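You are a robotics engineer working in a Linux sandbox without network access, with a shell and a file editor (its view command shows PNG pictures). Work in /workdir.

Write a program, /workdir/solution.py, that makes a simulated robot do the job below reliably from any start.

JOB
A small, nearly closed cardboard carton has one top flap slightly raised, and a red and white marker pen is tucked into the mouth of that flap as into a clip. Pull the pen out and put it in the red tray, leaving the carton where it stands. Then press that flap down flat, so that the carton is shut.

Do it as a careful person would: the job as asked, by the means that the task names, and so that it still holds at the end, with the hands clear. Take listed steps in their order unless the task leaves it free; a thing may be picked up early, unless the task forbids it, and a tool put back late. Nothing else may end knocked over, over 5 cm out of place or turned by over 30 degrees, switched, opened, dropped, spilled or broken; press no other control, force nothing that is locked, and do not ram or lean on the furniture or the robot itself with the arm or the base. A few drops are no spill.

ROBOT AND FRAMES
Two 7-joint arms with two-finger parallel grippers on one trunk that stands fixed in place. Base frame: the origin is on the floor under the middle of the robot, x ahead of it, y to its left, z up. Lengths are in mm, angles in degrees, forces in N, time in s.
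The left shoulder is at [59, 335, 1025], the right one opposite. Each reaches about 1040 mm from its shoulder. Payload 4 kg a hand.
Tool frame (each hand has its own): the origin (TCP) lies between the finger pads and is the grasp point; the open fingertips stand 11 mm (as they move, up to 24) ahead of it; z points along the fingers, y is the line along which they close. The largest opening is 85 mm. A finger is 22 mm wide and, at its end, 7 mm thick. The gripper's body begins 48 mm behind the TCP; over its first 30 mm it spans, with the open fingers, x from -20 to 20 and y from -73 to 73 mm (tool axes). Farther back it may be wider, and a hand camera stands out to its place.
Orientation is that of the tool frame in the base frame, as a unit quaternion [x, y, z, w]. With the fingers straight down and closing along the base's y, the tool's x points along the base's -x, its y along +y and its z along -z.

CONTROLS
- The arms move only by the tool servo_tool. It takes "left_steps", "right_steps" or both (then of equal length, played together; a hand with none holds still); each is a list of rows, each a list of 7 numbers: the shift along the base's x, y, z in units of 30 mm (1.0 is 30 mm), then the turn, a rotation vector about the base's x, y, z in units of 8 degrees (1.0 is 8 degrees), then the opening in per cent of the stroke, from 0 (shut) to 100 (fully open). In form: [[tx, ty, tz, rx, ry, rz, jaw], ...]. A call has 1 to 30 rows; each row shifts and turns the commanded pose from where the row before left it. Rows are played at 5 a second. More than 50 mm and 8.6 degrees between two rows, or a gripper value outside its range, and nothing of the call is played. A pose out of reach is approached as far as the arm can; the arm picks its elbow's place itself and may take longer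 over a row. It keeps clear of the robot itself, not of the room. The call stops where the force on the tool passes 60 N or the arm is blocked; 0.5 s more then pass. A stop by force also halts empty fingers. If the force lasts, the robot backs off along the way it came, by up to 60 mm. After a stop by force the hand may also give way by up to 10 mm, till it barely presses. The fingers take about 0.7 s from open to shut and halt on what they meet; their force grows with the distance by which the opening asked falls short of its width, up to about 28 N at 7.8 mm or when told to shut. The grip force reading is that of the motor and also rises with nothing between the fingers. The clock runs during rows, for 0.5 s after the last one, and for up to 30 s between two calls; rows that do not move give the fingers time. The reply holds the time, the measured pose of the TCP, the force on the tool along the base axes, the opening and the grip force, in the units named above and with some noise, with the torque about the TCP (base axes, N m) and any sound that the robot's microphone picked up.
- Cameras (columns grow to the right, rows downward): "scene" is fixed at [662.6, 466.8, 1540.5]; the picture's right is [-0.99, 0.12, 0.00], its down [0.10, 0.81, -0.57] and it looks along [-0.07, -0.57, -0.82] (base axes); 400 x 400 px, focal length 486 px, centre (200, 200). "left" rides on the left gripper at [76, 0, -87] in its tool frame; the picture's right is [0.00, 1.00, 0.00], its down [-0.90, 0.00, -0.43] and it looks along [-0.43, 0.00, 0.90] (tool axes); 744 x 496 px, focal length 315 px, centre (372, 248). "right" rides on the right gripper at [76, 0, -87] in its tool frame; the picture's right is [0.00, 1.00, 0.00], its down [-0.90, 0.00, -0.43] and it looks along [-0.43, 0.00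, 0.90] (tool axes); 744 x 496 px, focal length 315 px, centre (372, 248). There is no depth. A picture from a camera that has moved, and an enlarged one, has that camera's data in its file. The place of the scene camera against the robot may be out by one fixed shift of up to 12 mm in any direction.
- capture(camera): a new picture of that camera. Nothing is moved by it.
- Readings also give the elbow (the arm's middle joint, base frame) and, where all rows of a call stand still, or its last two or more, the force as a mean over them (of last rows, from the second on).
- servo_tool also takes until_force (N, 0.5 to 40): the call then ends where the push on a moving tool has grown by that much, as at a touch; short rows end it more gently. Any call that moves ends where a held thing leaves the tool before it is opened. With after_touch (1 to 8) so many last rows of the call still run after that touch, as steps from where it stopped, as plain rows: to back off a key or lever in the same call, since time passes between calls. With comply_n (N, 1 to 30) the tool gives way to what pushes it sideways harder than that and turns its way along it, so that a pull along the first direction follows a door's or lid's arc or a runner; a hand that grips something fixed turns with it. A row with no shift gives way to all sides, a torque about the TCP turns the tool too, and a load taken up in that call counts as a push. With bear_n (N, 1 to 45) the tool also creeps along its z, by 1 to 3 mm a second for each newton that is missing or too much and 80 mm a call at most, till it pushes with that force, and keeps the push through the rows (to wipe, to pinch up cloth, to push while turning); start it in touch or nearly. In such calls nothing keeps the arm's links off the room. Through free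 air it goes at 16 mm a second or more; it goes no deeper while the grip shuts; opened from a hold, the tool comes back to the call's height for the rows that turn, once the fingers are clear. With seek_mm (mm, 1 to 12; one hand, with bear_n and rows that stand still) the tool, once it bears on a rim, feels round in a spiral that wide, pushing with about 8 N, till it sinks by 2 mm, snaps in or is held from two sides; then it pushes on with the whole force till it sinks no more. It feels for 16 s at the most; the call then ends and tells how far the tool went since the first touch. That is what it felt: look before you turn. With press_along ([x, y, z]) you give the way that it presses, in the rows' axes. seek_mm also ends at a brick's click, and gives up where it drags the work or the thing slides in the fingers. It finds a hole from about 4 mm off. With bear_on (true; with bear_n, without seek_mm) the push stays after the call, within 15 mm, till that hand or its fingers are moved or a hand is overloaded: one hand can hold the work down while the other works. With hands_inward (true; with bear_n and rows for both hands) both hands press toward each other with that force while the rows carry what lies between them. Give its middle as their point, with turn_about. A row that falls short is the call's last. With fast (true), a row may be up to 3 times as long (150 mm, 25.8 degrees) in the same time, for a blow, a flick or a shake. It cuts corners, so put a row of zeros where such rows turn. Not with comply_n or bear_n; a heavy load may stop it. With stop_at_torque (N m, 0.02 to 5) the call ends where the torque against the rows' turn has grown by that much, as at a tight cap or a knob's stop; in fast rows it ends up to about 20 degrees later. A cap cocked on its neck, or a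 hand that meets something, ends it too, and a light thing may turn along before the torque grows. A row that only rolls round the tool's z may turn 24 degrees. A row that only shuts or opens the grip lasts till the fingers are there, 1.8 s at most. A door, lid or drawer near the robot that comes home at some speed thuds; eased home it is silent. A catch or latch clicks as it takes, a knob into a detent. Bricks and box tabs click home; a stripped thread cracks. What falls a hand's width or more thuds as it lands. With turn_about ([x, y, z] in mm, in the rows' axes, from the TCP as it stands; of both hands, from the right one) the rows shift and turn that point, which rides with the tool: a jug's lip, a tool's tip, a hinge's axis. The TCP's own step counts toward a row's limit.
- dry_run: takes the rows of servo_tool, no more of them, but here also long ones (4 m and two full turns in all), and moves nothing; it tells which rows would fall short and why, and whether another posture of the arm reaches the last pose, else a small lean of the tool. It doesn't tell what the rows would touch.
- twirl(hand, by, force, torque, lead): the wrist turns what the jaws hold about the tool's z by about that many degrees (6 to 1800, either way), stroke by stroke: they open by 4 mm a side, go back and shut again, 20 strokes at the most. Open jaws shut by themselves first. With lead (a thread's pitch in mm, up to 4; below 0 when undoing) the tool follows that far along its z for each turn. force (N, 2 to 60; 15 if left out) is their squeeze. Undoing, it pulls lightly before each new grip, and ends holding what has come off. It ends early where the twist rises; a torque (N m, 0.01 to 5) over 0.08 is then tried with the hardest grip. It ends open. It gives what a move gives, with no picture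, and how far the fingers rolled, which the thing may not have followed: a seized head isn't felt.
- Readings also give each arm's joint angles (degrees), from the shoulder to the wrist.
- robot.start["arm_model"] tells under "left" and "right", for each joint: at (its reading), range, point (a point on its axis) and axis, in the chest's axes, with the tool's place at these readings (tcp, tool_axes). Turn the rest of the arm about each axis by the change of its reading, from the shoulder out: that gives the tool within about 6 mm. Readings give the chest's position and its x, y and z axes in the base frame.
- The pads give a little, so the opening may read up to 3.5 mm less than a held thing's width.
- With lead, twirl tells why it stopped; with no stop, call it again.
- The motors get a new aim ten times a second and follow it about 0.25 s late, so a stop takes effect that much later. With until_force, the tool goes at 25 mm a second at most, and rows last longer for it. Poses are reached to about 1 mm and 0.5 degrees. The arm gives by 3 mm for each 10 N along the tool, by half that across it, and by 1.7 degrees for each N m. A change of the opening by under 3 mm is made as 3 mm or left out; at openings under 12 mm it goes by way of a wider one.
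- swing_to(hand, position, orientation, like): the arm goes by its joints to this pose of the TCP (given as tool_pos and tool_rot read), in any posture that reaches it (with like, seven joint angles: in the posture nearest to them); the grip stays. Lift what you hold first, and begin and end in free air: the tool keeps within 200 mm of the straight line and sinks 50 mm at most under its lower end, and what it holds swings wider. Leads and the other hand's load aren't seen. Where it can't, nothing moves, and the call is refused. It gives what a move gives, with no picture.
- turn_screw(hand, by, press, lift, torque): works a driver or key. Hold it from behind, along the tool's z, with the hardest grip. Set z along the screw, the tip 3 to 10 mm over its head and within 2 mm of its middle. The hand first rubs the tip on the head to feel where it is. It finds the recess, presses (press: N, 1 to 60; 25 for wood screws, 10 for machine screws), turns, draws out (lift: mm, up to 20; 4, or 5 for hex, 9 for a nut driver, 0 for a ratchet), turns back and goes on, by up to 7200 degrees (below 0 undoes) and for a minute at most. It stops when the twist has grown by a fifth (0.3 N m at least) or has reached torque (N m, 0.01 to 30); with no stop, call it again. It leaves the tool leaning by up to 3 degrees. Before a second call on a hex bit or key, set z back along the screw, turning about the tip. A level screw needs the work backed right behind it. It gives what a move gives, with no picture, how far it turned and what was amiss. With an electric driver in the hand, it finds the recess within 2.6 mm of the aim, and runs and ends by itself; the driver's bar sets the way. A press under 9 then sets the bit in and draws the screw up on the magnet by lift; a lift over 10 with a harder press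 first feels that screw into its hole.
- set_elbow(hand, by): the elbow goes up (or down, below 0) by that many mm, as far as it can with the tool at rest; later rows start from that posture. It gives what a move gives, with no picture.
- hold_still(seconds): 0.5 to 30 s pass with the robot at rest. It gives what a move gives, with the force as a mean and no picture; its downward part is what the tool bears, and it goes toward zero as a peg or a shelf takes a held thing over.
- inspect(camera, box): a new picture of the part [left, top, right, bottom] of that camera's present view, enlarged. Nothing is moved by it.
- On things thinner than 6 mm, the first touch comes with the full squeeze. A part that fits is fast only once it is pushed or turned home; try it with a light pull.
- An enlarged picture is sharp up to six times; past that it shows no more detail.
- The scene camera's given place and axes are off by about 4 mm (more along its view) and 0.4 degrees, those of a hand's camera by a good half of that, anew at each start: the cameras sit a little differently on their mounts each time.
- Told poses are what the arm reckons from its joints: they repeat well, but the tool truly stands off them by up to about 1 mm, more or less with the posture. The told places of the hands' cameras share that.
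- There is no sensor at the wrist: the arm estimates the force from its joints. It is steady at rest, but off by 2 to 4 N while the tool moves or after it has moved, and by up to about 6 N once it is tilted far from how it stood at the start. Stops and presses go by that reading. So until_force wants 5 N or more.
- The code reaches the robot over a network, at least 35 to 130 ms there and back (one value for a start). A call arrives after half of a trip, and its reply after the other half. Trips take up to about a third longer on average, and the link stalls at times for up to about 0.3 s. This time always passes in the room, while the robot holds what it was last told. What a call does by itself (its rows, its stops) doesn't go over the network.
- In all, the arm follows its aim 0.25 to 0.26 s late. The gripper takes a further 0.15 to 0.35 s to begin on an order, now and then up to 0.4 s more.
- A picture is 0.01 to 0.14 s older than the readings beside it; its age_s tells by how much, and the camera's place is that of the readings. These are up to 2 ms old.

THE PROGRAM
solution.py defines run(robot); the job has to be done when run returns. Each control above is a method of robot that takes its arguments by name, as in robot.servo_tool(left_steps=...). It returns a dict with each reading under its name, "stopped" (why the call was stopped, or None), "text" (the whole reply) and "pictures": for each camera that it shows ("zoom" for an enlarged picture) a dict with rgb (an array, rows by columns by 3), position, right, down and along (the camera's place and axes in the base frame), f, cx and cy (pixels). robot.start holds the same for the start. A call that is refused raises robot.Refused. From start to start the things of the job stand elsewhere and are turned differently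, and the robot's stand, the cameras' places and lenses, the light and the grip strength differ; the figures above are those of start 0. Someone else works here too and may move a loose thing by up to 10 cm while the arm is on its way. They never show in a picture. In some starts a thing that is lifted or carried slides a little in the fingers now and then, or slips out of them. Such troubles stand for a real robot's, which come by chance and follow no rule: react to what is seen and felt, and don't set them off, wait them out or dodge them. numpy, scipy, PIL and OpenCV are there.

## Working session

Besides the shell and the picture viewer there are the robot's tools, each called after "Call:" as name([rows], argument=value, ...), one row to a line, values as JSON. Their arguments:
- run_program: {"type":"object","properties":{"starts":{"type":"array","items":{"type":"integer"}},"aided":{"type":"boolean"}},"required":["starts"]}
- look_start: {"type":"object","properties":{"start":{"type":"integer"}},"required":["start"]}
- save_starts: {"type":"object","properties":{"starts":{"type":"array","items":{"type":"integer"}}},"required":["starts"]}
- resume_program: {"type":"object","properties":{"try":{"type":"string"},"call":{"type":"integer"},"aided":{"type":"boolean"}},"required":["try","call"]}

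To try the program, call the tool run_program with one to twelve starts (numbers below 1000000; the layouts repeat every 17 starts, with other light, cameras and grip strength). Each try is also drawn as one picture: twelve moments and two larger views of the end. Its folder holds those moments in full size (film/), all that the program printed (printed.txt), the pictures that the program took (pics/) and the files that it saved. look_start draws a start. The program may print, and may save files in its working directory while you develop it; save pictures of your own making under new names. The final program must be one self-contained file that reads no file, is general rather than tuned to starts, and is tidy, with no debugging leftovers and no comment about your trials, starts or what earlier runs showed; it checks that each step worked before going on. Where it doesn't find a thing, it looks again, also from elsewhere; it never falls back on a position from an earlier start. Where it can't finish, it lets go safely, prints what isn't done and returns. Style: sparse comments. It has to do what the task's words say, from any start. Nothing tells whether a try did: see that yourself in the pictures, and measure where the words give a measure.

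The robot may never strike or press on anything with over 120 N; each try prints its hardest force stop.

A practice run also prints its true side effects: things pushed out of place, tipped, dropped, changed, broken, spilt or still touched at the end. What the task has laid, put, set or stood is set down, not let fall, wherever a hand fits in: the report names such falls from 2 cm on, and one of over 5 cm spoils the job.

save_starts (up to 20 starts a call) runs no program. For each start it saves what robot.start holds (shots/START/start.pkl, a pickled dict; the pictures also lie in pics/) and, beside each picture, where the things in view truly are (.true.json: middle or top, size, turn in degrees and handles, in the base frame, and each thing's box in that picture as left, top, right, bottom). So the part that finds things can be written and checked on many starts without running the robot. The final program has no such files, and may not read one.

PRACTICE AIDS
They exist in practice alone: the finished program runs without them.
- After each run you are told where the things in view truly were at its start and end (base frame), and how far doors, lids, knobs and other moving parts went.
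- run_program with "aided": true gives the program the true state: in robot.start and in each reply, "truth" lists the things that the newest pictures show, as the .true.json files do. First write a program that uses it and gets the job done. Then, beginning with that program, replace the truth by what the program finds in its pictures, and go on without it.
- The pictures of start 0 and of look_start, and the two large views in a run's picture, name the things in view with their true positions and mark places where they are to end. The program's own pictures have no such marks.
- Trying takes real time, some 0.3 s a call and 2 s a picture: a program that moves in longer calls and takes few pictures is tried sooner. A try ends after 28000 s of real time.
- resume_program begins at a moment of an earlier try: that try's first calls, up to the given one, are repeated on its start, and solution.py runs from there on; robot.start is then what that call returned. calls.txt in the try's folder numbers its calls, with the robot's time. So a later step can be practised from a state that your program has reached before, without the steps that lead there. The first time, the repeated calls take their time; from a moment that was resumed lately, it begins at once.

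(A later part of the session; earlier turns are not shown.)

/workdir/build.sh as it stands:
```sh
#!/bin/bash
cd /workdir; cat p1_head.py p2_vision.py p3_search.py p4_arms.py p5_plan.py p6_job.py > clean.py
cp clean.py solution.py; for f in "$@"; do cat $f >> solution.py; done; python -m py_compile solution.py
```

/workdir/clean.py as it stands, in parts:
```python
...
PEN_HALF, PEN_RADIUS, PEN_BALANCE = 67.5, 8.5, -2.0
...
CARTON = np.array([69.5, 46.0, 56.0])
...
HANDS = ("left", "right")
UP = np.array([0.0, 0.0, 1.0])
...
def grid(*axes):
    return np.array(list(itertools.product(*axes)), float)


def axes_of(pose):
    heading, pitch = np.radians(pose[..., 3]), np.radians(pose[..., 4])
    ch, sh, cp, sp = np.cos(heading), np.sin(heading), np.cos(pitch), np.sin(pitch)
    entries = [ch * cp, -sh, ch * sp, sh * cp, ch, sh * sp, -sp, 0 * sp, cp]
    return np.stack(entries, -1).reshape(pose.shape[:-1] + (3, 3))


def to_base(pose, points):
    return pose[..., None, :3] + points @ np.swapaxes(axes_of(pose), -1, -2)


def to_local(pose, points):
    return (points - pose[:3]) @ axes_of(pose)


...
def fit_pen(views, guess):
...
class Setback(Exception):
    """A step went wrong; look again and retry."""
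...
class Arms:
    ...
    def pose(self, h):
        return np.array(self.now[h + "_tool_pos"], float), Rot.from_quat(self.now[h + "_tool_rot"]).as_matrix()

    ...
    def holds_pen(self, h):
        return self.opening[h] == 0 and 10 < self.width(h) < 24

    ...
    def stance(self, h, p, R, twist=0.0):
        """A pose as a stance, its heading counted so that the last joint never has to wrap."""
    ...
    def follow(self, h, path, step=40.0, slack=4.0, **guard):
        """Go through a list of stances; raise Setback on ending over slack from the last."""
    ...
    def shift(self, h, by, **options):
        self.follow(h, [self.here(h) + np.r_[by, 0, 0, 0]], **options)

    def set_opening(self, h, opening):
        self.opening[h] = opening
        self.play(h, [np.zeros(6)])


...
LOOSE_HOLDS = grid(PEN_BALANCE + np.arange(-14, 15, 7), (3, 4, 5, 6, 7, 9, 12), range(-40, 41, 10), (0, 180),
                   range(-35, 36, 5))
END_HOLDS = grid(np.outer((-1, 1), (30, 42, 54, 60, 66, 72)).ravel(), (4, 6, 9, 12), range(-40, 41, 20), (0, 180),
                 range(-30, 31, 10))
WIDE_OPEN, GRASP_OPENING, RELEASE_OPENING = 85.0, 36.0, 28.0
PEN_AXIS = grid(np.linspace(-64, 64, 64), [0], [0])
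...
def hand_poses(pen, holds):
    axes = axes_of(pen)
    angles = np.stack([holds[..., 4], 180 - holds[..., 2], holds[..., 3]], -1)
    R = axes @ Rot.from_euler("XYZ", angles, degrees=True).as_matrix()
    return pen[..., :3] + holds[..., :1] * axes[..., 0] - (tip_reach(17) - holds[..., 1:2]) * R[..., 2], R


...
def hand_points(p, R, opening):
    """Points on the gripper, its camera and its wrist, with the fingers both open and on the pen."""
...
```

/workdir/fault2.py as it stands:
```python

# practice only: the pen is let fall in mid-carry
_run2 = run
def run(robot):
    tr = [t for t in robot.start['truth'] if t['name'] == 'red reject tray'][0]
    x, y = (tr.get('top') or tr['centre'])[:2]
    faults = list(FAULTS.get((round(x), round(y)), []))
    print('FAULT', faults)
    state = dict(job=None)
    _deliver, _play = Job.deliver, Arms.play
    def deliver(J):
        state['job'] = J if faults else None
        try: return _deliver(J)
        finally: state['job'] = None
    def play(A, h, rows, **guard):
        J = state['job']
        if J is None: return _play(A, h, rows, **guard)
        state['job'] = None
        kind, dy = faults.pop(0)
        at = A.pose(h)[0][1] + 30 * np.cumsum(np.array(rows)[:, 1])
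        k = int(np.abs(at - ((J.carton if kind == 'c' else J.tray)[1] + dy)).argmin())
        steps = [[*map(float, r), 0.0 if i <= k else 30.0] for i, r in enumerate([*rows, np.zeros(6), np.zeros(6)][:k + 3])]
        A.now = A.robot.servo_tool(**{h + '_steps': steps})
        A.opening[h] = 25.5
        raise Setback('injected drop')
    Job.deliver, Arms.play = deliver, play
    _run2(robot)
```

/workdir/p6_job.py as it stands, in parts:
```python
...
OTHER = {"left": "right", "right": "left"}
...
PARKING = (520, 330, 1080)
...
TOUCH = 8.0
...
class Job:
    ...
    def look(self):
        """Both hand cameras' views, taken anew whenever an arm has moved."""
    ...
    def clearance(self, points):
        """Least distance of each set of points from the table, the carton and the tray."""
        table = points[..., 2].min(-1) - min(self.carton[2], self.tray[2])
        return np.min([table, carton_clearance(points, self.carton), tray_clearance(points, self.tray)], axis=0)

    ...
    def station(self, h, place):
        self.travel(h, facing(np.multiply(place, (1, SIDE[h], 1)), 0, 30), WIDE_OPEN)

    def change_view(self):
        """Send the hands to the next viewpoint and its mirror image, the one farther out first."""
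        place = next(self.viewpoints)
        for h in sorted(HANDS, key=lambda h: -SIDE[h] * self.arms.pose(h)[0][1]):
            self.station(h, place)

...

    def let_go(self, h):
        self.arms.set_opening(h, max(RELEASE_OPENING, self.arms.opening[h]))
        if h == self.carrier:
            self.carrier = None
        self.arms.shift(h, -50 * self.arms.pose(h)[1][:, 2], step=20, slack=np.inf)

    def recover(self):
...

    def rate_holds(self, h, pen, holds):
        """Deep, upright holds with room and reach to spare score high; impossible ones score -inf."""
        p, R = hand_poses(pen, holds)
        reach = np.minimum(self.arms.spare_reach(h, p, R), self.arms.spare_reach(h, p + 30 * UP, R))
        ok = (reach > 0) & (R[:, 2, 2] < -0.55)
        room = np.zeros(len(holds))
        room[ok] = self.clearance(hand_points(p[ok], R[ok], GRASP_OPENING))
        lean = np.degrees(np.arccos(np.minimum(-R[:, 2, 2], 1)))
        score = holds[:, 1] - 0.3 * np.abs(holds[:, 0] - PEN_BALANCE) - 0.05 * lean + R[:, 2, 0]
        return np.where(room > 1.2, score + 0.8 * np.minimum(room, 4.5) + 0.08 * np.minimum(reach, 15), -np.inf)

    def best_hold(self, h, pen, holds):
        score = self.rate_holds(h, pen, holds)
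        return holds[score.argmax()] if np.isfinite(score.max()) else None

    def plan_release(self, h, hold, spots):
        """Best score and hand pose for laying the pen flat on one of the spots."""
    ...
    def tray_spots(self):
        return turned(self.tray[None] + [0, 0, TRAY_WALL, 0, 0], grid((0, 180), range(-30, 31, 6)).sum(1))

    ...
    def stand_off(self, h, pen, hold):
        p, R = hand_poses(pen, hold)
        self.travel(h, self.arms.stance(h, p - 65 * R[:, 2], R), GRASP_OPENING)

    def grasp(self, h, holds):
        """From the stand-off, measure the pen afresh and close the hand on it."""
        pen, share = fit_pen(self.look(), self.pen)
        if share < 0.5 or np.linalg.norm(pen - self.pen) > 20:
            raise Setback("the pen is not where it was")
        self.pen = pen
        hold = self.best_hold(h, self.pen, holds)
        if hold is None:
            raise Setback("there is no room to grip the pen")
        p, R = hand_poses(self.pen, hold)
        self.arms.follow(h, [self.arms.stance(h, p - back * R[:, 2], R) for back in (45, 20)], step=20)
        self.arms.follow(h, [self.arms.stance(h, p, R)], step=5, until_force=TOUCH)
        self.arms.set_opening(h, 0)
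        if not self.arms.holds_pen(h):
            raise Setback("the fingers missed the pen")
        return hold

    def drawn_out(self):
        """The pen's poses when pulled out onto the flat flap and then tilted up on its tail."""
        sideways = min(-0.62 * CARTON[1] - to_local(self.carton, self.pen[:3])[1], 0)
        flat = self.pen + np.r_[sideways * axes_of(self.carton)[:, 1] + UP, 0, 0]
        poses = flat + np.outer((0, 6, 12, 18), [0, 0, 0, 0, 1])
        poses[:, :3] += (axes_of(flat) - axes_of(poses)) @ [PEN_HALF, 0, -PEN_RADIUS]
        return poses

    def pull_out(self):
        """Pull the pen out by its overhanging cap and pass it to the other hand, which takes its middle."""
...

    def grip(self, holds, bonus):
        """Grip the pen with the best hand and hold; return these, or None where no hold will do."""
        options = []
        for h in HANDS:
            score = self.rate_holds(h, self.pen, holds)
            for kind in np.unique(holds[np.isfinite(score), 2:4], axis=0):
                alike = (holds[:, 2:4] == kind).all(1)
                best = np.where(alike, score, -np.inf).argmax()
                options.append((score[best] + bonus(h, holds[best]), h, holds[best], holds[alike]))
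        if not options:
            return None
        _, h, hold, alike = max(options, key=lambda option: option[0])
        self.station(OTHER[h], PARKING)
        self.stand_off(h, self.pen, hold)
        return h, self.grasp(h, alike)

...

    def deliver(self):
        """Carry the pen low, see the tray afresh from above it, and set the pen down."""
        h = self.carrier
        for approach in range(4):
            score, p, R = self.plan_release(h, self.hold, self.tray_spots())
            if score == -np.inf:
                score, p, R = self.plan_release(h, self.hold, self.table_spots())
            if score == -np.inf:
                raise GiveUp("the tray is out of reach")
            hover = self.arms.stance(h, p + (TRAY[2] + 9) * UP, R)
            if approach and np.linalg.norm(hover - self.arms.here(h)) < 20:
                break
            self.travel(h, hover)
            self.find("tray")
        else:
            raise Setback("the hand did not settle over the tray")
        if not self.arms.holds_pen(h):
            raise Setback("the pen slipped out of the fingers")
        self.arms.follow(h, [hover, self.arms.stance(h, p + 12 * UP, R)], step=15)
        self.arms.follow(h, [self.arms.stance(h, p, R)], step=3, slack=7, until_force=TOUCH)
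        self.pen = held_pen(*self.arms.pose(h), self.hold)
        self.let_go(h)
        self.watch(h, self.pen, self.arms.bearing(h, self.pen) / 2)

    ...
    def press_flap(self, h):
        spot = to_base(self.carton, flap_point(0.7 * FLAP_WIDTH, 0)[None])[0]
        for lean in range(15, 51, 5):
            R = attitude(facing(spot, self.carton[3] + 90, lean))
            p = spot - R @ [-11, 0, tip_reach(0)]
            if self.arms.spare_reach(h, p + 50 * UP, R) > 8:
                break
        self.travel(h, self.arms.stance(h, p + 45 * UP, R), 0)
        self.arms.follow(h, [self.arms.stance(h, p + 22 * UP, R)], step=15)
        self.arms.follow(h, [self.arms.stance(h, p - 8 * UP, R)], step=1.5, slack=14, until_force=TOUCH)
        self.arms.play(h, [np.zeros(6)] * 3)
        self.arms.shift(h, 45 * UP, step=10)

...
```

```bash
cd /workdir && python - <<'E'
def sub(f,a,b):
    s=open(f).read(); assert a in s,(f,a); open(f,'w').write(s.replace(a,b))
J='p6_job.py'
sub(J,'self.arms.shift(h, 45 * UP, step=10)','self.arms.shift(h, 45 * UP, step=10, slack=14)')
sub(J,'def rate_holds(self, h, pen, holds):','def rate_holds(self, h, pen, holds, opening):')
sub(J,'hand_points(p[ok], R[ok], GRASP_OPENING)','hand_points(p[ok], R[ok], opening)')
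sub(J,'''    def best_hold(self, h, pen, holds):
        score = self.rate_holds(h, pen, holds)''','''    def best_hold(self, h, pen, holds, opening=GRASP_OPENING):
        score = self.rate_holds(h, pen, holds, opening)''')
sub(J,'''    def let_go(self, h):
        self.arms.set_opening(h, max(RELEASE_OPENING, self.arms.opening[h]))
        if h == self.carrier:
            self.carrier = None
        self.arms.shift(h, -50 * self.arms.pose(h)[1][:, 2], step=20, slack=np.inf)
''','''    def back_off(self, h):
        self.arms.shift(h, -50 * self.arms.pose(h)[1][:, 2], step=20, slack=np.inf)

    def let_go(self, h):
        self.arms.set_opening(h, max(RELEASE_OPENING, self.arms.opening[h]))
        if h == self.carrier:
            self.carrier = None
        self.back_off(h)
''')
s=open(J).read()
a=s.index('    def grasp(self'); b=s.index('    def drawn_out')
s=s[:a]+'''    def aim(self, h, holds, opening=GRASP_OPENING):
        """From the stand-off, measure the pen afresh and choose the hold."""
        pen, share = fit_pen(self.look(), self.pen)
        if share < 0.5 or np.linalg.norm(pen - self.pen) > 20:
            raise Setback("the pen is not where it was")
        self.pen = pen
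        hold = self.best_hold(h, self.pen, holds, opening)
        if hold is None:
            raise Setback("there is no room for the fingers")
        return hold

    def close_in(self, h, hold):
        p, R = hand_poses(self.pen, hold)
        self.arms.follow(h, [self.arms.stance(h, p - back * R[:, 2], R) for back in (45, 20)], step=20)
        self.arms.follow(h, [self.arms.stance(h, p, R)], step=5, until_force=TOUCH)

    def grasp(self, h, holds):
        hold = self.aim(h, holds)
        self.close_in(h, hold)
        self.arms.set_opening(h, 0)
        if not self.arms.holds_pen(h):
            raise Setback("the fingers missed the pen")
        return hold

'''+s[b:]
a=s.index('    def grip(self'); b=s.index('    def deliver')
s=s[:a]+'''    def line_up(self, holds, opening=GRASP_OPENING, bonus=lambda h, hold: 0):
        """Bring the better hand to its stand-off; return it and the holds open to it there, if any."""
        options = []
        for h in HANDS:
            score = self.rate_holds(h, self.pen, holds, opening)
            for kind in np.unique(holds[np.isfinite(score), 2:4], axis=0):
                alike = (holds[:, 2:4] == kind).all(1)
                best = np.where(alike, score, -np.inf).argmax()
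                options.append((score[best] + bonus(h, holds[best]), h, holds[best], holds[alike]))
        if not options:
            return None, None
        _, h, hold, alike = max(options, key=lambda option: option[0])
        self.station(OTHER[h], PARKING)
        self.stand_off(h, self.pen, hold)
        return h, alike

    def pick_up(self):
        """Take a loose pen by its middle, if possible in a way that also reaches into the tray."""
        suits_tray = lambda h, hold: 0.3 * max(self.plan_release(h, hold, self.tray_spots())[0], -50)
        h, holds = self.line_up(LOOSE_HOLDS, bonus=suits_tray)
        if h is None:
            return False
        self.hold, self.carrier = self.grasp(h, holds), h
        return True

    def drag_clear(self):
        """Slide a hemmed-in pen sideways by a free end."""
        h, holds = self.line_up(END_HOLDS)
        if h is None:
            return False
        self.grasp(h, holds)
        if self.pen_on_carton():
            by = self.drawn_out()[0, :3] - self.pen[:3]
        else:
            ways = np.outer((-30, 30), axes_of(self.pen)[:, 1]) + UP
            by = ways[self.clearance(to_base(self.pen, PEN_AXIS) + ways[:, None] / 2 + 15 * UP).argmax()]
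        self.arms.shift(h, by, step=5, until_force=2 * TOUCH)
        self.let_go(h)
        return True

    def push_along(self):
        """Push the pen's tail with the shut fingertips, so that its cap sticks out."""
        h, holds = self.line_up(PUSH_ENDS, opening=0)
        if h is None:
            return False
        end = self.aim(h, holds, opening=0)
        self.arms.set_opening(h, 0)
        self.close_in(h, np.r_[PEN_HALF + 17, end[1:]])
        self.arms.follow(h, [self.arms.stance(h, *hand_poses(self.pen, end))], step=4, until_force=TOUCH)
        self.back_off(h)
        return True

    def pen_on_carton(self):
        x, y, z = to_local(self.carton, self.pen[:3])
        return abs(x) < CARTON[0] and abs(y) < CARTON[1] and z > CARTON[2]

    def take_pen(self):
        """Get the pen into a hand, or else make it easier to get at."""
        lengthwise = abs(np.sin(np.radians(self.pen[3] - self.carton[3]))) < 0.2
        if (self.pen_on_carton() and lengthwise and self.pull_out()) or self.pick_up():
            return
        if not (self.drag_clear() or self.push_along()):
            raise Setback("neither hand can get at the pen")
        self.change_view()

'''+s[b:]
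open(J,'w').write(s)
sub('p5_plan.py','WIDE_OPEN, GRASP','''PUSH_ENDS = grid([54], (3, 5, 7), (-20, 0), (0, 180), range(-40, 41, 5))
WIDE_OPEN, GRASP''')
E
cat > f2.py <<'E'
FAULTS = {(796,179):[('c',0)], (725,213):[('c',0)], (733,184):[('c',5)], (768,173):[('c',-10)]}
E
./build.sh dev.py fault2.py f2.py; awk 'length>120' clean.py; wc -l clean.py
```

```text
921 clean.py
```

Call:
run_program(starts=[19,20,25,29], aided=true)

```text
start 19: the program ran to its end; ended at 153 s after 85 calls; force stops 0; side effects: none; picture: runs/015_start19/film.png
truly, at the start (base frame, mm): marker pen middle [813.0, -143.0, 845.0], turned -90.0 degrees; red reject tray top [796.0, 179.0, 783.0], turned 169.0 degrees; screw carton back flap middle [844.0, -120.0, 845.0], turned to -65.0 degrees (shut -90.0, open 0.0); screw carton front flap middle [798.0, -120.0, 835.0], turned to -90.0 degrees (shut -90.0, open 5.0)
truly, at the end (base frame, mm): marker pen middle [798.0, 180.0, 792.0], turned -41.0 degrees; red reject tray top [796.0, 179.0, 783.0], turned 169.0 degrees; screw carton back flap middle [842.0, -121.0, 835.0], turned to -90.0 degrees (shut -90.0, open 0.0); screw carton front flap middle [798.0, -120.0, 835.0], turned to -90.0 degrees (shut -90.0, open 5.0); screw carton right flap middle [820.0, -166.0, 832.0], turned to -90.0 degrees (shut -90.0, open 13.0); screw carton left flap middle [820.0, -75.0, 832.0], turned to -90.0 degrees (shut -90.0, open 0.0); screw carton middle [820.0, -120.0, 807.0], turned -90.0 degrees; screw middle [837.0, -140.0, 786.0], turned -78.0 degrees; red reject tray middle [796.0, 179.0, 795.0], turned 169.0 degrees; cable gland middle [1016.0, -242.0, 792.0], turned 125.0 degrees; cross-head screwdriver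 middle [1020.0, 134.0, 792.0], turned -96.0 degrees; screw middle [1010.0, -319.0, 785.0], turned -87.0 degrees; screw middle [1020.0, -307.0, 785.0], turned 158.0 degrees; screw middle [1030.0, -330.0, 785.0], turned -2.0 degrees; screw middle [1008.0, -363.0, 785.0], turned 88.0 degrees; socket box middle [1090.0, -250.0, 804.0], turned -87.0 degrees
truly, parts that move: screw carton back flap turns from -90 (shut) to 0 (open) degrees: -65 at the start, -90 to -64.6 on the way, -90 at the end; screw carton front flap turns from -90 (shut) to 5 (open) degrees: -90 at the start, -90 to -90 on the way, -90 at the end; screw carton left flap turns from -90 (shut) to 0 (open) degrees: -90 at the start, -90 to -90 on the way, -90 at the end; screw carton right flap turns from -90 (shut) to 13 (open) degrees: -90 at the start, -90 to -90 on the way, -90 at the end; parts scale tare button slides from 0 (shut) to 2 (open) mm: -0 at the start, -0 to -0 on the way, -0 at the end; socket lid turns from 0 (shut) to 115 (open) degrees: -0 at the start, -0 to -0 on the way, -0 at the end; gland carton front flap turns from -90 (shut) to 11 (open) degrees: 11 at the start, 11 to 11 on the way, 11 at the end; gasket carton front flap turns from -90 (shut) to 8 (open) degrees: 8 at the start, 8 to 8 on the way, 8 at the end
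FAULT [('c', 0)]
Trying again: injected drop.
Done: the pen is in the tray and the flap is shut.

start 20: the program ran to its end; ended at 151 s after 85 calls; force stops 0; side effects: none; picture: runs/015_start20/film.png
truly, at the start (base frame, mm): marker pen middle [713.0, -143.0, 845.0], turned -90.0 degrees; red reject tray top [725.0, 213.0, 783.0], turned -39.0 degrees; screw carton back flap middle [744.0, -120.0, 845.0], turned to -65.0 degrees (shut -90.0, open 0.0); screw carton front flap middle [698.0, -120.0, 835.0], turned to -90.0 degrees (shut -90.0, open 5.0); screw carton right flap middle [720.0, -165.0, 832.0], turned to -90.0 degrees (shut -90.0, open 13.0); red reject tray middle [725.0, 213.0, 795.0], turned -39.0 degrees; screw carton left flap middle [720.0, -75.0, 832.0], turned to -90.0 degrees (shut -90.0, open 0.0); screw carton middle [720.0, -120.0, 807.0], turned -90.0 degrees
truly, at the end (base frame, mm): marker pen middle [746.0, 225.0, 792.0], turned -56.0 degrees; red reject tray top [725.0, 213.0, 783.0], turned -39.0 degrees; screw carton back flap middle [743.0, -120.0, 835.0], turned to -90.0 degrees (shut -90.0, open 0.0); screw carton front flap middle [699.0, -120.0, 835.0], turned to -90.0 degrees (shut -90.0, open 5.0); screw carton right flap middle [721.0, -165.0, 832.0], turned to -90.0 degrees (shut -90.0, open 13.0); screw carton left flap middle [721.0, -74.0, 832.0], turned to -90.0 degrees (shut -90.0, open 0.0); screw carton middle [721.0, -120.0, 807.0], turned -90.0 degrees; screw middle [738.0, -139.0, 786.0], turned -78.0 degrees; cable gland middle [916.0, -242.0, 792.0], turned 125.0 degrees; cross-head screwdriver middle [920.0, 134.0, 792.0], turned -96.0 degrees; red reject tray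 middle [725.0, 213.0, 795.0], turned -39.0 degrees; screw middle [910.0, -320.0, 785.0], turned -87.0 degrees; screw middle [920.0, -308.0, 785.0], turned 158.0 degrees; screw middle [930.0, -330.0, 785.0], turned -2.0 degrees; screw middle [908.0, -363.0, 785.0], turned 88.0 degrees; socket box middle [990.0, -250.0, 804.0], turned -87.0 degrees
truly, parts that move: screw carton back flap turns from -90 (shut) to 0 (open) degrees: -65 at the start, -90 to -65 on the way, -90 at the end; screw carton front flap turns from -90 (shut) to 5 (open) degrees: -90 at the start, -90 to -90 on the way, -90 at the end; screw carton right flap turns from -90 (shut) to 13 (open) degrees: -90 at the start, -90 to -90 on the way, -90 at the end; screw carton left flap turns from -90 (shut) to 0 (open) degrees: -90 at the start, -90 to -90 on the way, -90 at the end; socket lid turns from 0 (shut) to 115 (open) degrees: -0 at the start, -0 to -0 on the way, -0 at the end; gasket carton front flap turns from -90 (shut) to 8 (open) degrees: 8 at the start, 8 to 8 on the way, 8 at the end; socket lid turns from 0 (shut) to 115 (open) degrees: -0 at the start, -0 to -0 on the way, -0 at the end; socket lid turns from 0 (shut) to 115 (open) degrees: -0 at the start, -0 to -0 on the way, -0 at the end
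FAULT [('c', 0)]
Trying again: injected drop.
Trying again: there is no room for the fingers.
Trying again: there is no room for the fingers.
Done: the pen is in the tray and the flap is shut.

start 25: the program ran to its end; ended at 112 s after 64 calls; force stops 0; side effects: none; picture: runs/015_start25/film.png
truly, at the start (base frame, mm): marker pen middle [763.0, -143.0, 845.0], turned -90.0 degrees; red reject tray top [733.0, 184.0, 783.0], turned -24.0 degrees; screw carton back flap middle [794.0, -120.0, 845.0], turned to -65.0 degrees (shut -90.0, open 0.0); screw carton front flap middle [748.0, -120.0, 835.0], turned to -90.0 degrees (shut -90.0, open 5.0); screw carton right flap middle [770.0, -165.0, 832.0], turned to -90.0 degrees (shut -90.0, open 13.0); red reject tray middle [733.0, 184.0, 795.0], turned -24.0 degrees; screw carton left flap middle [770.0, -75.0, 832.0], turned to -90.0 degrees (shut -90.0, open 0.0); screw carton middle [770.0, -120.0, 807.0], turned -90.0 degrees
truly, at the end (base frame, mm): marker pen middle [744.0, 192.0, 793.0], turned -53.0 degrees; red reject tray top [733.0, 184.0, 783.0], turned -24.0 degrees; screw carton back flap middle [793.0, -120.0, 835.0], turned to -90.0 degrees (shut -90.0, open 0.0); screw carton front flap middle [749.0, -120.0, 835.0], turned to -90.0 degrees (shut -90.0, open 5.0); screw carton left flap middle [771.0, -74.0, 832.0], turned to -90.0 degrees (shut -90.0, open 0.0); screw carton right flap middle [771.0, -165.0, 832.0], turned to -90.0 degrees (shut -90.0, open 13.0); screw carton middle [771.0, -120.0, 807.0], turned -90.0 degrees; screw middle [788.0, -139.0, 786.0], turned -78.0 degrees; red reject tray middle [733.0, 184.0, 795.0], turned -24.0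 degrees; cable gland middle [966.0, -242.0, 792.0], turned 125.0 degrees; cross-head screwdriver middle [970.0, 134.0, 792.0], turned -96.0 degrees; screw middle [960.0, -320.0, 785.0], turned -87.0 degrees; screw middle [970.0, -308.0, 785.0], turned 158.0 degrees; screw middle [980.0, -330.0, 785.0], turned -2.0 degrees; screw middle [958.0, -363.0, 785.0], turned 88.0 degrees; socket box middle [1040.0, -250.0, 804.0], turned -87.0 degrees
truly, parts that move: screw carton back flap turns from -90 (shut) to 0 (open) degrees: -65 at the start, -90 to -65 on the way, -90 at the end; screw carton front flap turns from -90 (shut) to 5 (open) degrees: -90 at the start, -90 to -90 on the way, -90 at the end; screw carton right flap turns from -90 (shut) to 13 (open) degrees: -90 at the start, -90 to -90 on the way, -90 at the end; screw carton left flap turns from -90 (shut) to 0 (open) degrees: -90 at the start, -90 to -90 on the way, -90 at the end; socket lid turns from 0 (shut) to 115 (open) degrees: -0 at the start, -0 to -0 on the way, -0 at the end; gasket carton front flap turns from -90 (shut) to 8 (open) degrees: 8 at the start, 8 to 8 on the way, 8 at the end
FAULT [('c', 5)]
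Trying again: injected drop.
Done: the pen is in the tray and the flap is shut.

start 29: the program ran to its end; ended at 115 s after 65 calls; force stops 0; side effects: none; picture: runs/015_start29/film.png
truly, at the start (base frame, mm): marker pen middle [763.0, -143.0, 845.0], turned -90.0 degrees; red reject tray top [768.0, 173.0, 783.0], turned 121.0 degrees; screw carton back flap middle [794.0, -120.0, 845.0], turned to -65.0 degrees (shut -90.0, open 0.0); red reject tray middle [768.0, 173.0, 795.0], turned 121.0 degrees; screw carton front flap middle [748.0, -120.0, 835.0], turned to -90.0 degrees (shut -90.0, open 5.0); screw carton right flap middle [770.0, -165.0, 832.0], turned to -90.0 degrees (shut -90.0, open 13.0); screw carton left flap middle [770.0, -75.0, 832.0], turned to -90.0 degrees (shut -90.0, open 0.0); screw carton middle [770.0, -120.0, 807.0], turned -90.0 degrees
truly, at the end (base frame, mm): marker pen middle [793.0, 184.0, 791.0], turned -67.0 degrees; red reject tray top [761.0, 170.0, 783.0], turned 121.0 degrees; screw carton back flap middle [794.0, -120.0, 835.0], turned to -90.0 degrees (shut -90.0, open 0.0); screw carton front flap middle [750.0, -120.0, 835.0], turned to -90.0 degrees (shut -90.0, open 5.0); screw carton right flap middle [771.0, -165.0, 832.0], turned to -90.0 degrees (shut -90.0, open 13.0); screw carton left flap middle [772.0, -74.0, 832.0], turned to -90.0 degrees (shut -90.0, open 0.0); screw carton middle [772.0, -120.0, 807.0], turned -90.0 degrees; screw middle [789.0, -140.0, 786.0], turned -78.0 degrees; red reject tray middle [761.0, 170.0, 795.0], turned 121.0 degrees; cable gland middle [966.0, -242.0, 792.0], turned 125.0 degrees; cross-head screwdriver middle [970.0, 134.0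, 792.0], turned -96.0 degrees; screw middle [960.0, -320.0, 785.0], turned -87.0 degrees; screw middle [970.0, -308.0, 785.0], turned 158.0 degrees; screw middle [980.0, -330.0, 785.0], turned -2.0 degrees; screw middle [958.0, -363.0, 785.0], turned 88.0 degrees; socket box middle [1040.0, -250.0, 804.0], turned -87.0 degrees
truly, parts that move: screw carton back flap turns from -90 (shut) to 0 (open) degrees: -65 at the start, -90 to -65 on the way, -90 at the end; screw carton front flap turns from -90 (shut) to 5 (open) degrees: -90 at the start, -90 to -90 on the way, -90 at the end; screw carton right flap turns from -90 (shut) to 13 (open) degrees: -90 at the start, -90 to -90 on the way, -90 at the end; screw carton left flap turns from -90 (shut) to 0 (open) degrees: -90 at the start, -90 to -90 on the way, -90 at the end; socket lid turns from 0 (shut) to 115 (open) degrees: -0 at the start, -0 to -0 on the way, -0 at the end; gasket carton front flap turns from -90 (shut) to 8 (open) degrees: 8 at the start, 8 to 8 on the way, 8 at the end; gland carton front flap turns from -90 (shut) to 11 (open) degrees: 11 at the start, 11 to 11 on the way, 11 at the end; gland carton right flap turns from -90 (shut) to 0 (open) degrees: -3 at the start, -3 to -3 on the way, -3 at the end
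FAULT [('c', -10)]
Trying again: injected drop.
Done: the pen is in the tray and the flap is shut.
```

```bash
cd /workdir && f(){ cut -c1-170 runs/015_start$1/trace.txt | grep -v "fit \|see carton\|pen_in_tray\|see tray\| right " | sed 's/ err .* F / F /' | awk "/raised/{p=1} p" | sed -n "$2"; }; echo 29; f 29 6,26p; echo 25; f 25 9,24p; echo 20; grep "TRUE\|best_hold\|release\|raised" runs/015_start20/trace.txt | sed -n 10,34p | cut -c1-100
```

```text
29
      TRUE pen [744.0, -116.0, 845.0] -92.0 0 [836.0, 854.0]
    see pen True [ 745.3 -116.7  844.3   87.7    0. ] 1.22s
    best_hold None 0.01s
    best_hold [ -2.  12. -25.   0.  -6.] 0.00s
  66.5 left n=10 to [ 520.  330. 1080.    0.  -30.    0.] F [2.1, 2.0, 0.0] w 84.6 
      TRUE pen [744.0, -116.0, 845.0] -92.0 0 [836.0, 854.0]
    best_hold [-2.  6.  0.  0. -5.] 0.01s
  75.8 ('right', 0) w 16.8 F [0.3, 2.6, 1.2] [-2.8, 1.2, 2.0] 
    grasp [-2.  6.  0.  0. -5.] 0.09s
    release -2.2 [759.8 167.1 814.1] 0.00s
      TRUE pen [767.0, 175.0, 841.0] -71.0 41 [828.0, 855.0]
    release -1.9 [759.6 168.3 812.4] 0.00s
  83.0 ('right', 28.0) w 28.1 F [2.1, 3.3, -0.6] [-0.4, 3.1, 2.6] 
      TRUE pen [793.0, 184.0, 791.0] -67.0 162 [779.0, 804.0]
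    see pen True [792.4 182.3 791.4 113.2   0. ] 1.24s
  92.4 left n=3 to [ 520.  330. 1080.    0.  -30.    0.] F [2.5, 0.8, 0.7] w 84.6 
      TRUE pen [793.0, 184.0, 791.0] -67.0 162 [779.0, 804.0]
    seam_width 10.4 0.03s
 109.5 left n=3 to [ 520.  330. 1080.    0.  -30.    0.] F [1.2, 0.6, -0.4] w 84.6 
      TRUE pen [793.0, 184.0, 791.0] -67.0 162 [779.0, 804.0]
    seam_width 0.8 0.03s
25
    best_hold [ -2.  12. -25.   0.   0.] 0.00s
  65.4 left n=10 to [ 520.  330. 1080.    0.  -30.    0.] F [0.2, -0.8, 0.0] w 85.2 
      TRUE pen [739.0, -86.0, 845.0] -84.0 0 [836.0, 854.0]
    best_hold [-2.  7.  0.  0. -5.] 0.01s
  74.8 ('right', 0) w 16.8 F [-0.6, 0.4, 0.3] [-0.3, -0.9, 0.0] 
    grasp [-2.  7.  0.  0. -5.] 0.09s
    release -2.0 [728.7 177.8 812.6] 0.01s
      TRUE pen [735.0, 181.0, 838.0] -54.0 26 [825.0, 851.0]
    release -1.5 [726.7 179.6 813.4] 0.01s
  82.1 ('right', 28.0) w 28.1 F [-0.6, 1.1, -0.6] [0.1, -0.9, -1.1] 
      TRUE pen [744.0, 192.0, 793.0] -53.0 90 [782.0, 804.0]
    see pen True [744.2 193.1 789.9 126.5   0. ] 1.26s
  89.8 left n=3 to [ 520.  330. 1080.    0.  -30.    0.] F [0.5, -1.0, 1.5] w 85.2 
      TRUE pen [744.0, 192.0, 793.0] -53.0 90 [782.0, 804.0]
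    seam_width 12.8 0.03s
 105.5 left n=3 to [ 520.  330. 1080.    0.  -30.    0.] F [0.4, -0.2, 0.0] w 85.2 
20
      TRUE pen [697.0, -101.0, 846.0] -88.0 36 [833.0, 859.0]
    best_hold None 0.01s
    best_hold [ -2.  12. -25.   0.   0.] 0.00s
      TRUE pen [697.0, -101.0, 846.0] -88.0 36 [833.0, 859.0]
    best_hold None 0.01s
grasp raised Setback('there is no room for the fingers')
      TRUE pen [697.0, -101.0, 846.0] -88.0 36 [833.0, 859.0]
    best_hold None 0.02s
    best_hold [ -2.  12. -25.   0.   0.] 0.00s
      TRUE pen [697.0, -101.0, 846.0] -88.0 36 [833.0, 859.0]
    best_hold None 0.01s
grasp raised Setback('there is no room for the fingers')
      TRUE pen [697.0, -101.0, 846.0] -88.0 36 [833.0, 859.0]
    best_hold None 0.02s
    best_hold [ -2.  12. -25.   0.   0.] 0.00s
      TRUE pen [697.0, -101.0, 846.0] -88.0 36 [833.0, 859.0]
    best_hold [ -2.   4.   0.   0. -10.] 0.01s
    release -0.1 [716.2 206.  815. ] 0.01s
      TRUE pen [724.0, 209.0, 839.0] -64.0 17 [827.0, 850.0]
    release 0.2 [718.2 208.2 815.4] 0.00s
      TRUE pen [746.0, 225.0, 792.0] -56.0 179 [782.0, 801.0]
      TRUE pen [746.0, 225.0, 792.0] -56.0 179 [782.0, 801.0]
      TRUE pen [746.0, 225.0, 792.0] -56.0 179 [782.0, 801.0]
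```

```bash
cd /workdir && cat build.sh && ./build.sh && wc -l solution.py clean.py && cmp solution.py clean.py; sed -n 1,330p solution.py
```

```text
#!/bin/bash
cd /workdir; cat p1_head.py p2_vision.py p3_search.py p4_arms.py p5_plan.py p6_job.py > clean.py
cp clean.py solution.py; for f in "$@"; do cat $f >> solution.py; done; python -m py_compile solution.py
  921 solution.py
  921 clean.py
 1842 total
"""Pull the marker pen out of the carton's flap, set it in the red tray, press the flap shut."""
import itertools

import cv2
import numpy as np
from scipy.optimize import least_squares
from scipy.spatial.transform import Rotation as Rot

# Lengths are in mm, angles in degrees. A thing's pose is [x, y, z, heading, pitch]:
# the pen's middle with x from cap to tail, or the middle of the tray's or the carton's foot,
# with x along the long side and, on the carton, y toward the raised flap's hinge.
PEN_HALF, PEN_RADIUS, PEN_BALANCE = 67.5, 8.5, -2.0
TRAY = np.array([80.0, 55.0, 30.0])
TRAY_WALL, TRAY_CORNER = 3.0, 12.0
CARTON = np.array([69.5, 46.0, 56.0])
FLAP_WIDTH, FLAP_RISE = 45.0, 25.0
TABLE_GUESS = 780.0

HANDS = ("left", "right")
UP = np.array([0.0, 0.0, 1.0])


def unit(v):
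    return v / np.linalg.norm(v, axis=-1, keepdims=True)


def wrap(angle):
    return (angle + 180.0) % 360.0 - 180.0


def grid(*axes):
    return np.array(list(itertools.product(*axes)), float)


def axes_of(pose):
    heading, pitch = np.radians(pose[..., 3]), np.radians(pose[..., 4])
    ch, sh, cp, sp = np.cos(heading), np.sin(heading), np.cos(pitch), np.sin(pitch)
    entries = [ch * cp, -sh, ch * sp, sh * cp, ch, sh * sp, -sp, 0 * sp, cp]
    return np.stack(entries, -1).reshape(pose.shape[:-1] + (3, 3))


def to_base(pose, points):
    return pose[..., None, :3] + points @ np.swapaxes(axes_of(pose), -1, -2)


def to_local(pose, points):
    return (points - pose[:3]) @ axes_of(pose)


def tip_reach(width):
    return 24.0 - 13.0 * ((width - 10.0) / 75.0) ** 2


def finger_sections(width):
    """Corners of cross-sections through each finger, from its tip back to the palm (tool axes)."""
    tip, w = tip_reach(width), width / 2
    rows = [(tip, 11, w, w + 7.5), (tip - 5, 11, w, w + 9), (tip - 10, 11, w, w + 12),
            (tip - 17, 11, w, w + 13), (tip - 24, 11, w, w + 14), (tip - 31, 12, w, w + 15),
            (tip - 38, 19, w, w + 19), (tip - 46, 19, w - 1, w + 25),
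            (-48, 20, 0.9 * w, 48 + 0.6 * w), (-53, 21, 0.8 * w, 50 + 0.55 * w), (-54, 21, 0, 50 + 0.55 * w),
            (-78, 35, 0, 73)]
    return np.array([[[(a * x, side * y, z) for a in (-1, 1) for y in (inner, outer)]
                      for z, x, inner, outer in rows] for side in (-1, 1)], float)


class View:
    """One picture, its camera, and maps of how red, brown, white, dark and light each pixel is."""

    def __init__(self, picture, eye_shift=0.0):
        self.eye = np.array(picture["position"], float) + eye_shift
        self.axes = np.array([picture["right"], picture["down"], picture["along"]], float)
        self.f, self.centre = picture["f"], np.array([picture["cx"], picture["cy"]], float) - 0.5
        rgb = cv2.GaussianBlur(np.asarray(picture["rgb"], np.float32), (0, 0), 0.8)
        some = rgb[::4, ::4].reshape(-1, 3)
        top = some.max(1)
        grey = (np.ptp(some, axis=1) < 0.3 * top) & (top > np.percentile(top, 45))
        r, g, b = cv2.split(rgb / np.median(some[grey] if grey.any() else some, axis=0))
        total = r + g + b + 0.05
        rg, gb = (r - g) / total, (g - b) / total
        ramp = lambda v, low, high: np.clip((v - low) / (high - low), 0, 1)
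        self.maps = {
            "red": ramp(rg - np.maximum(gb, 0), 0.03, 0.2),
            "brown": ramp(gb, 0.02, 0.08) * ramp(rg - gb, 0.16, 0.06),
            "white": ramp(b, 0.3, 0.65) * ramp(np.abs(r - b) / total, 0.12, 0.06),
            "dark": ramp(total / 3, 0.65, 0.25),
            "light": total / 3,
        }
        self.hidden = np.zeros(r.shape, np.uint8)
        self.hidden[[0, -1]] = self.hidden[:, [0, -1]] = 1

    def depth(self, points):
        return (points - self.eye) @ self.axes[2]

    def project(self, points):
        c = (points - self.eye) @ self.axes.T
        return self.centre + self.f * c[..., :2] / np.maximum(c[..., 2:], 1.0)

    def hide_gripper(self, p, R, width):
        for finger in finger_sections(width) @ R.T + p:
            for part in np.concatenate([finger[:-1], finger[1:]], axis=1):
                if self.depth(part).min() > 5:
                    hull = cv2.convexHull(self.project(part).round().astype(np.int32))
                    cv2.fillConvexPoly(self.hidden, hull, 1)
                    cv2.polylines(self.hidden, [hull], True, 1, 3)

    def sample(self, colour, pixels):
        """Map values at the nearest pixels; NaN where the view is blocked."""
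        u, v = np.moveaxis(np.clip(pixels + 0.5, 0, np.array(self.hidden.shape[::-1]) - 1).astype(int), -1, 0)
        return np.where(self.hidden[v, u], np.nan, self.maps[colour][v, u])

    def edge_offsets(self, colours, pixels, normals, span):
        """Pixels to go along each normal to where its colour ends; NaN where it doesn't clearly."""
        steps = np.arange(-np.ceil(span) - 3, np.ceil(span) + 3.1, 0.5)
        lines = (pixels[:, None] + steps[:, None] * normals[:, None]).astype(np.float32)
        values = np.zeros(lines.shape[:2])
        for colour in set(colours):
            rows = np.array(colours) == colour
            values[rows] = cv2.remap(self.maps[colour], lines[rows], None, cv2.INTER_LINEAR)
        values += 0 * self.sample("red", lines)
        total = np.lib.stride_tricks.sliding_window_view(values, 6, axis=1).mean(-1)
        drop = np.nan_to_num(total[:, :-7] - total[:, 7:], nan=-1.0)
        offsets = steps[6:-6]
        best = (drop - 0.25 * np.abs(offsets) / offsets[-1]).argmax(1)
        peak = drop.max(1)
        weight = np.clip(drop - 0.7 * drop[np.arange(len(best)), best, None], 0, None)
        weight *= np.abs(offsets - offsets[best, None]) <= 2
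        found = (weight @ offsets) / (weight.sum(1) + 1e-9)
        return np.where(peak > 0.4, found, np.nan)


def hull_edges(view, pose, corners, colour, count=72):
    """Points along a convex thing's silhouette, with their outward normals in the picture."""
    pixels = view.project(to_base(pose, corners))
    order = cv2.convexHull(pixels.astype(np.float32), returnPoints=False)[:, 0]
    a, b = order, np.roll(order, -1)
    sides = pixels[b] - pixels[a]
    ends = np.cumsum(np.linalg.norm(sides, axis=1))
    at = (np.arange(count) + 0.5) / count * ends[-1]
    i = np.searchsorted(ends, at)
    left = ((ends[i] - at) / np.linalg.norm(sides[i], axis=1))[:, None]
    return corners[a[i]] * left + corners[b[i]] * (1 - left), unit(sides[i, ::-1] * [1, -1]), [colour] * count


def tray_edges(view, pose):
    turn = np.radians(np.arange(16) * 22.5 + 11.25)
    ring = np.c_[np.cos(turn), np.sin(turn)]
    ring = np.sign(ring) * (TRAY[:2] - TRAY_CORNER) + ring * (TRAY_CORNER + 0.6)
    return hull_edges(view, pose, np.vstack([np.c_[ring, np.full(16, z)] for z in (0, TRAY[2])]), "red")


def carton_edges(view, pose, rise=FLAP_RISE):
    box = grid((-1, 1), (-1, 1), (0, 1)) * (CARTON - [0.3, 0.5, 1.5])
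    lip = [flap_point(FLAP_WIDTH - short, rise) + [end * (CARTON[0] - inset), 0, -1]
           for short, inset in ((8, 2), (1, 8)) for end in (-1, 1)]
    return hull_edges(view, pose, np.vstack([box, lip]), "brown")


def flap_point(from_hinge, rise):
    rise = np.radians(rise)
    return np.array([0, CARTON[1] - from_hinge * np.cos(rise), CARTON[2] + from_hinge * np.sin(rise)])


def pen_edges(view, pose):
    eye = to_local(pose, view.eye)
    x = np.array([1.0, 0, 0])
    front = unit(eye * [0, 1, 1])
    side = np.cross(x, front)
    marks = [(t * x + s * r * side, s * side, colour) for s in (-1, 1)
             for ts, r, colour in (((-56, -42, -28), 9.8, "red"), (range(-14, 56, 7), 8.6, "white"))
             for t in ts]
    for angle in np.radians([-30, -15, 0, 15, 30]):
        out = np.cos(angle) * front + np.sin(angle) * side
        for t, way, colour in ((-20.3, 1, "red"), (-19.1, -1, "white"), (59.2, 1, "white"), (59.2, -1, "red")):
            marks.append((t * x + PEN_RADIUS * out, way * x, colour))
        for way, r in ((-1, 6.2), (1, 7.8)):
            facing = np.clip((way * eye[0] - PEN_HALF) / 10, -1, 1)
            marks.append((way * PEN_HALF * x + r * (out - (1 + facing) * (out @ front) * front), way * x, "red"))
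    points, outward, colours = zip(*marks)
    points, outward = np.array(points), np.array(outward)
    here = view.project(to_base(pose, points))
    along = unit(view.project(to_base(pose, points + x)) - here)
    across = along[:, ::-1] * [1, -1]
    normals = np.where(np.abs(outward[:, :1]) > 0.5, along, across)
    sign = np.sign(((view.project(to_base(pose, points + outward)) - here) * normals).sum(1))
    return points, normals * sign[:, None], colours


def fit(views, edges, pose, slack, spans=(14, 10, 6, 4, 2.5, 2)):
    """Pull a thing's outline onto the edges seen. Slack is how far each part of the pose may be off.

    Returns the pose and, for the best view, the share of the outline in sight that lies on an edge.
    """
    guess, pose, slack = pose, pose.copy(), np.array(slack, float)
    for span in spans:
        matches = []
        for view in views:
            points, normals, colours = edges(view, pose)
            pixels = view.project(to_base(pose, points))
            scale = view.f / max(view.depth(pose[:3]), 40.0)
            offsets = view.edge_offsets(colours, pixels, normals, max(span * scale, 2.0))
            ok = np.isfinite(offsets)
            in_sight = max(np.isfinite(view.sample("red", pixels)).sum(), 0.45 * len(ok))
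            matches.append((view, points[ok], normals[ok], pixels[ok] + offsets[ok, None] * normals[ok],
                            1 + 0.3 * scale, in_sight))

        def misses(q):
            return [((view.project(to_base(q, points)) - seen) * normals).sum(1) / noise
                    for view, points, normals, seen, noise, _ in matches]

        pose = least_squares(lambda q: np.concatenate([*misses(q), (q - guess) / slack]), pose,
                             loss="cauchy", f_scale=span / 2, max_nfev=8).x
    return pose, max((np.abs(m) < 1.3).sum() / match[-1] for m, match in zip(misses(pose), matches))


def fit_tray(views, guess):
    return fit(views, tray_edges, guess, (25, 25, 25, 25, 0.01))


def fit_carton(views, guess):
    return fit(views, carton_edges, guess, (25, 25, 25, 25, 0.01))


def fit_pen(views, guess):
    # One view barely tells pitch from height, so a pen that seems level is kept level.
    level = abs(guess[4]) < 5
    guess, slack = guess * [1, 1, 1, 1, not level], (25, 25, 25, 25, 0.01 if level else 10)
    # Seen end-on, the tail blends with what lies behind it, so such views are a last resort.
    side_on = [view for view in views if abs(unit(view.eye - guess[:3]) @ axes_of(guess)[:, 0]) < 0.85]
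    pose, share = fit(side_on or views, pen_edges, guess, slack)
    if share < 0.5 and 0 < len(side_on) < len(views):
        return fit(views, pen_edges, guess, slack)
    return pose, share


def camera_shift(picture, p, R, width):
    """How far a hand's camera sits off its told place (tool axes), from where the fingertips show."""
    tip, points, outward = tip_reach(width), [], []
    for y in (-width / 2, width / 2):
        points += [(x, y, tip) for x in np.linspace(-8, 8, 8)] + [(-11, y, tip - z) for z in np.linspace(4, 33, 10)]
        outward += [(0, 0, 1)] * 8 + [(-1, 0, 0)] * 10
    points, outward = np.array(points) @ R.T, np.array(outward) @ R.T
    view = View(picture)
    here = view.project(p + points)
    normals = unit(view.project(p + points + np.cross(outward, R[:, 1])) - here)[:, ::-1] * [1, -1]
    normals *= np.sign(((view.project(p + points + outward) - here) * normals).sum(1))[:, None]
    pose, share = fit([view], lambda *_: (points, normals, ["dark"] * len(points)),
                      np.r_[p, 0, 0], (8, 8, 8, 0.01, 0.01), spans=(6, 5, 3, 2, 1))
    return (p - pose[:3]) @ R, share


def agreement(views, poses, colour, wanted, points):
    """Per pose, how well the views show (or lack) a colour at some points of the thing."""
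    seen = np.array([view.sample(colour, view.project(to_base(poses, points))) for view in views])
    seen = seen if wanted else 1 - seen
    return (np.nansum(seen, axis=(0, -1)) + 0.05) / (np.isfinite(seen).sum(axis=(0, -1)) + 0.1)


def search(views, poses, musts, hints, count=4):
    """The best distinct poses that pass all probes in musts; those in hints only rank them."""
    score = np.zeros(len(poses))
    for probe in musts:
        value = agreement(views, poses, *probe)
        poses, score = poses[value > 0.4], (score + value)[value > 0.4]
    for probe in hints:
        score += 0.5 * agreement(views, poses, *probe)
    best = []
    while len(poses) and len(best) < count:
        best.append(poses[score.argmax()])
        other = (np.linalg.norm(poses - best[-1], axis=1) > 15)
        poses, score = poses[other], score[other]
    return best


def cells(views, colour, centre, radius, z, step):
    """Places at height z around a centre that show a colour."""
    span = np.arange(-radius, radius + 1, step)
    places = np.stack(np.meshgrid(centre[0] + span, centre[1] + span, [z], [0], [0]), -1).reshape(-1, 5)
    return places[agreement(views, places, colour, True, np.zeros((1, 3))) > 0.55]


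def turned(places, headings, pitch=0.0):
    return (places[:, None] + grid([0], [0], [0], headings, [pitch])).reshape(-1, 5)


# Height over the table and pitch: flat on the table, the tray's rim or the carton, or leaning on one of them.
PEN_LIES = [(10, 0), (39, 0), (65, 0), (24, 12), (24, -12), (36, 24), (36, -24), (48, 36), (48, -36)]
PEN_PROBES = [("white", True, grid([-13], [0], [6])), ("red", True, grid([63.5], [-4, 4], [5])),
              ("white", True, grid([53], [0], [6])), ("white", True, grid([0, 12, 42], [-3, 3], [6])),
              ("red", True, grid([-26, -43], [-4, 4], [5])), ("red", True, grid([-61], [-3, 3], [4]))]
PEN_HINTS = [("red", False, grid([-75, 75], [0], [0])), ("red", False, grid([-55, -30], [-14, 14], [0])),
             ("white", False, grid([-10, 20, 50], [-13, 13], [0]))]


def pen_guesses(views, centre, radius, table):
    guesses = []
    for z, pitch in PEN_LIES:
        caps = cells(views, "red", centre, radius, table + z + 43 * np.sin(np.radians(pitch)), 4)
        poses = turned(caps, range(0, 360, 4), pitch)
        poses[:, :3] += 43 * axes_of(poses)[..., 0]
        guesses += search(views, poses, PEN_PROBES, PEN_HINTS, 3)
    return search(views, np.array(guesses).reshape(-1, 5), PEN_PROBES, PEN_HINTS, 10)


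def box_guesses(views, colour, size, centre, radius, table, headings):
    a, b, z = size[0], size[1], 0.75 * size[2]
    poses = turned(cells(views, colour, centre, radius, table + z, 6), headings) - [0, 0, z, 0, 0]
    inside = [(colour, True, grid([x * (a - 10)], [y * (b - 10)], [z])) for x, y in grid((-1, 1), (-1, 1))]
    rims = [grid([end * (a + 14)], [-30, 0, 30], [z]) for end in (-1, 1)]
    rims += [grid([-50, 0, 50], [side * (b + 14)], [z]) for side in (-1, 1)]
    edge = np.vstack([grid([-a + 4, a - 4], [-30, 0, 30], [z]), grid([-50, 0, 50], [-b + 4, b - 4], [z])])
    return search(views, poses, inside, [(colour, False, rim) for rim in rims] + [(colour, True, edge)] * 2)


class Setback(Exception):
    """A step went wrong; look again and retry."""


class GiveUp(Exception):
    """The job cannot go on."""


def attitude(stance):
    """Tool axes for a stance [x, y, z, lean about x, lean about y, heading]."""
    zero = 0 * stance[..., :1]
    lean = Rot.from_rotvec(np.concatenate([stance[..., 3:5], zero], -1), degrees=True)
    return (lean * Rot.from_euler("xz", np.concatenate([zero + 180, stance[..., 5:]], -1), degrees=True)).as_matrix()


def facing(p, heading, lean):
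    """Stance with the camera toward the heading and the fingers leaning that way."""
```

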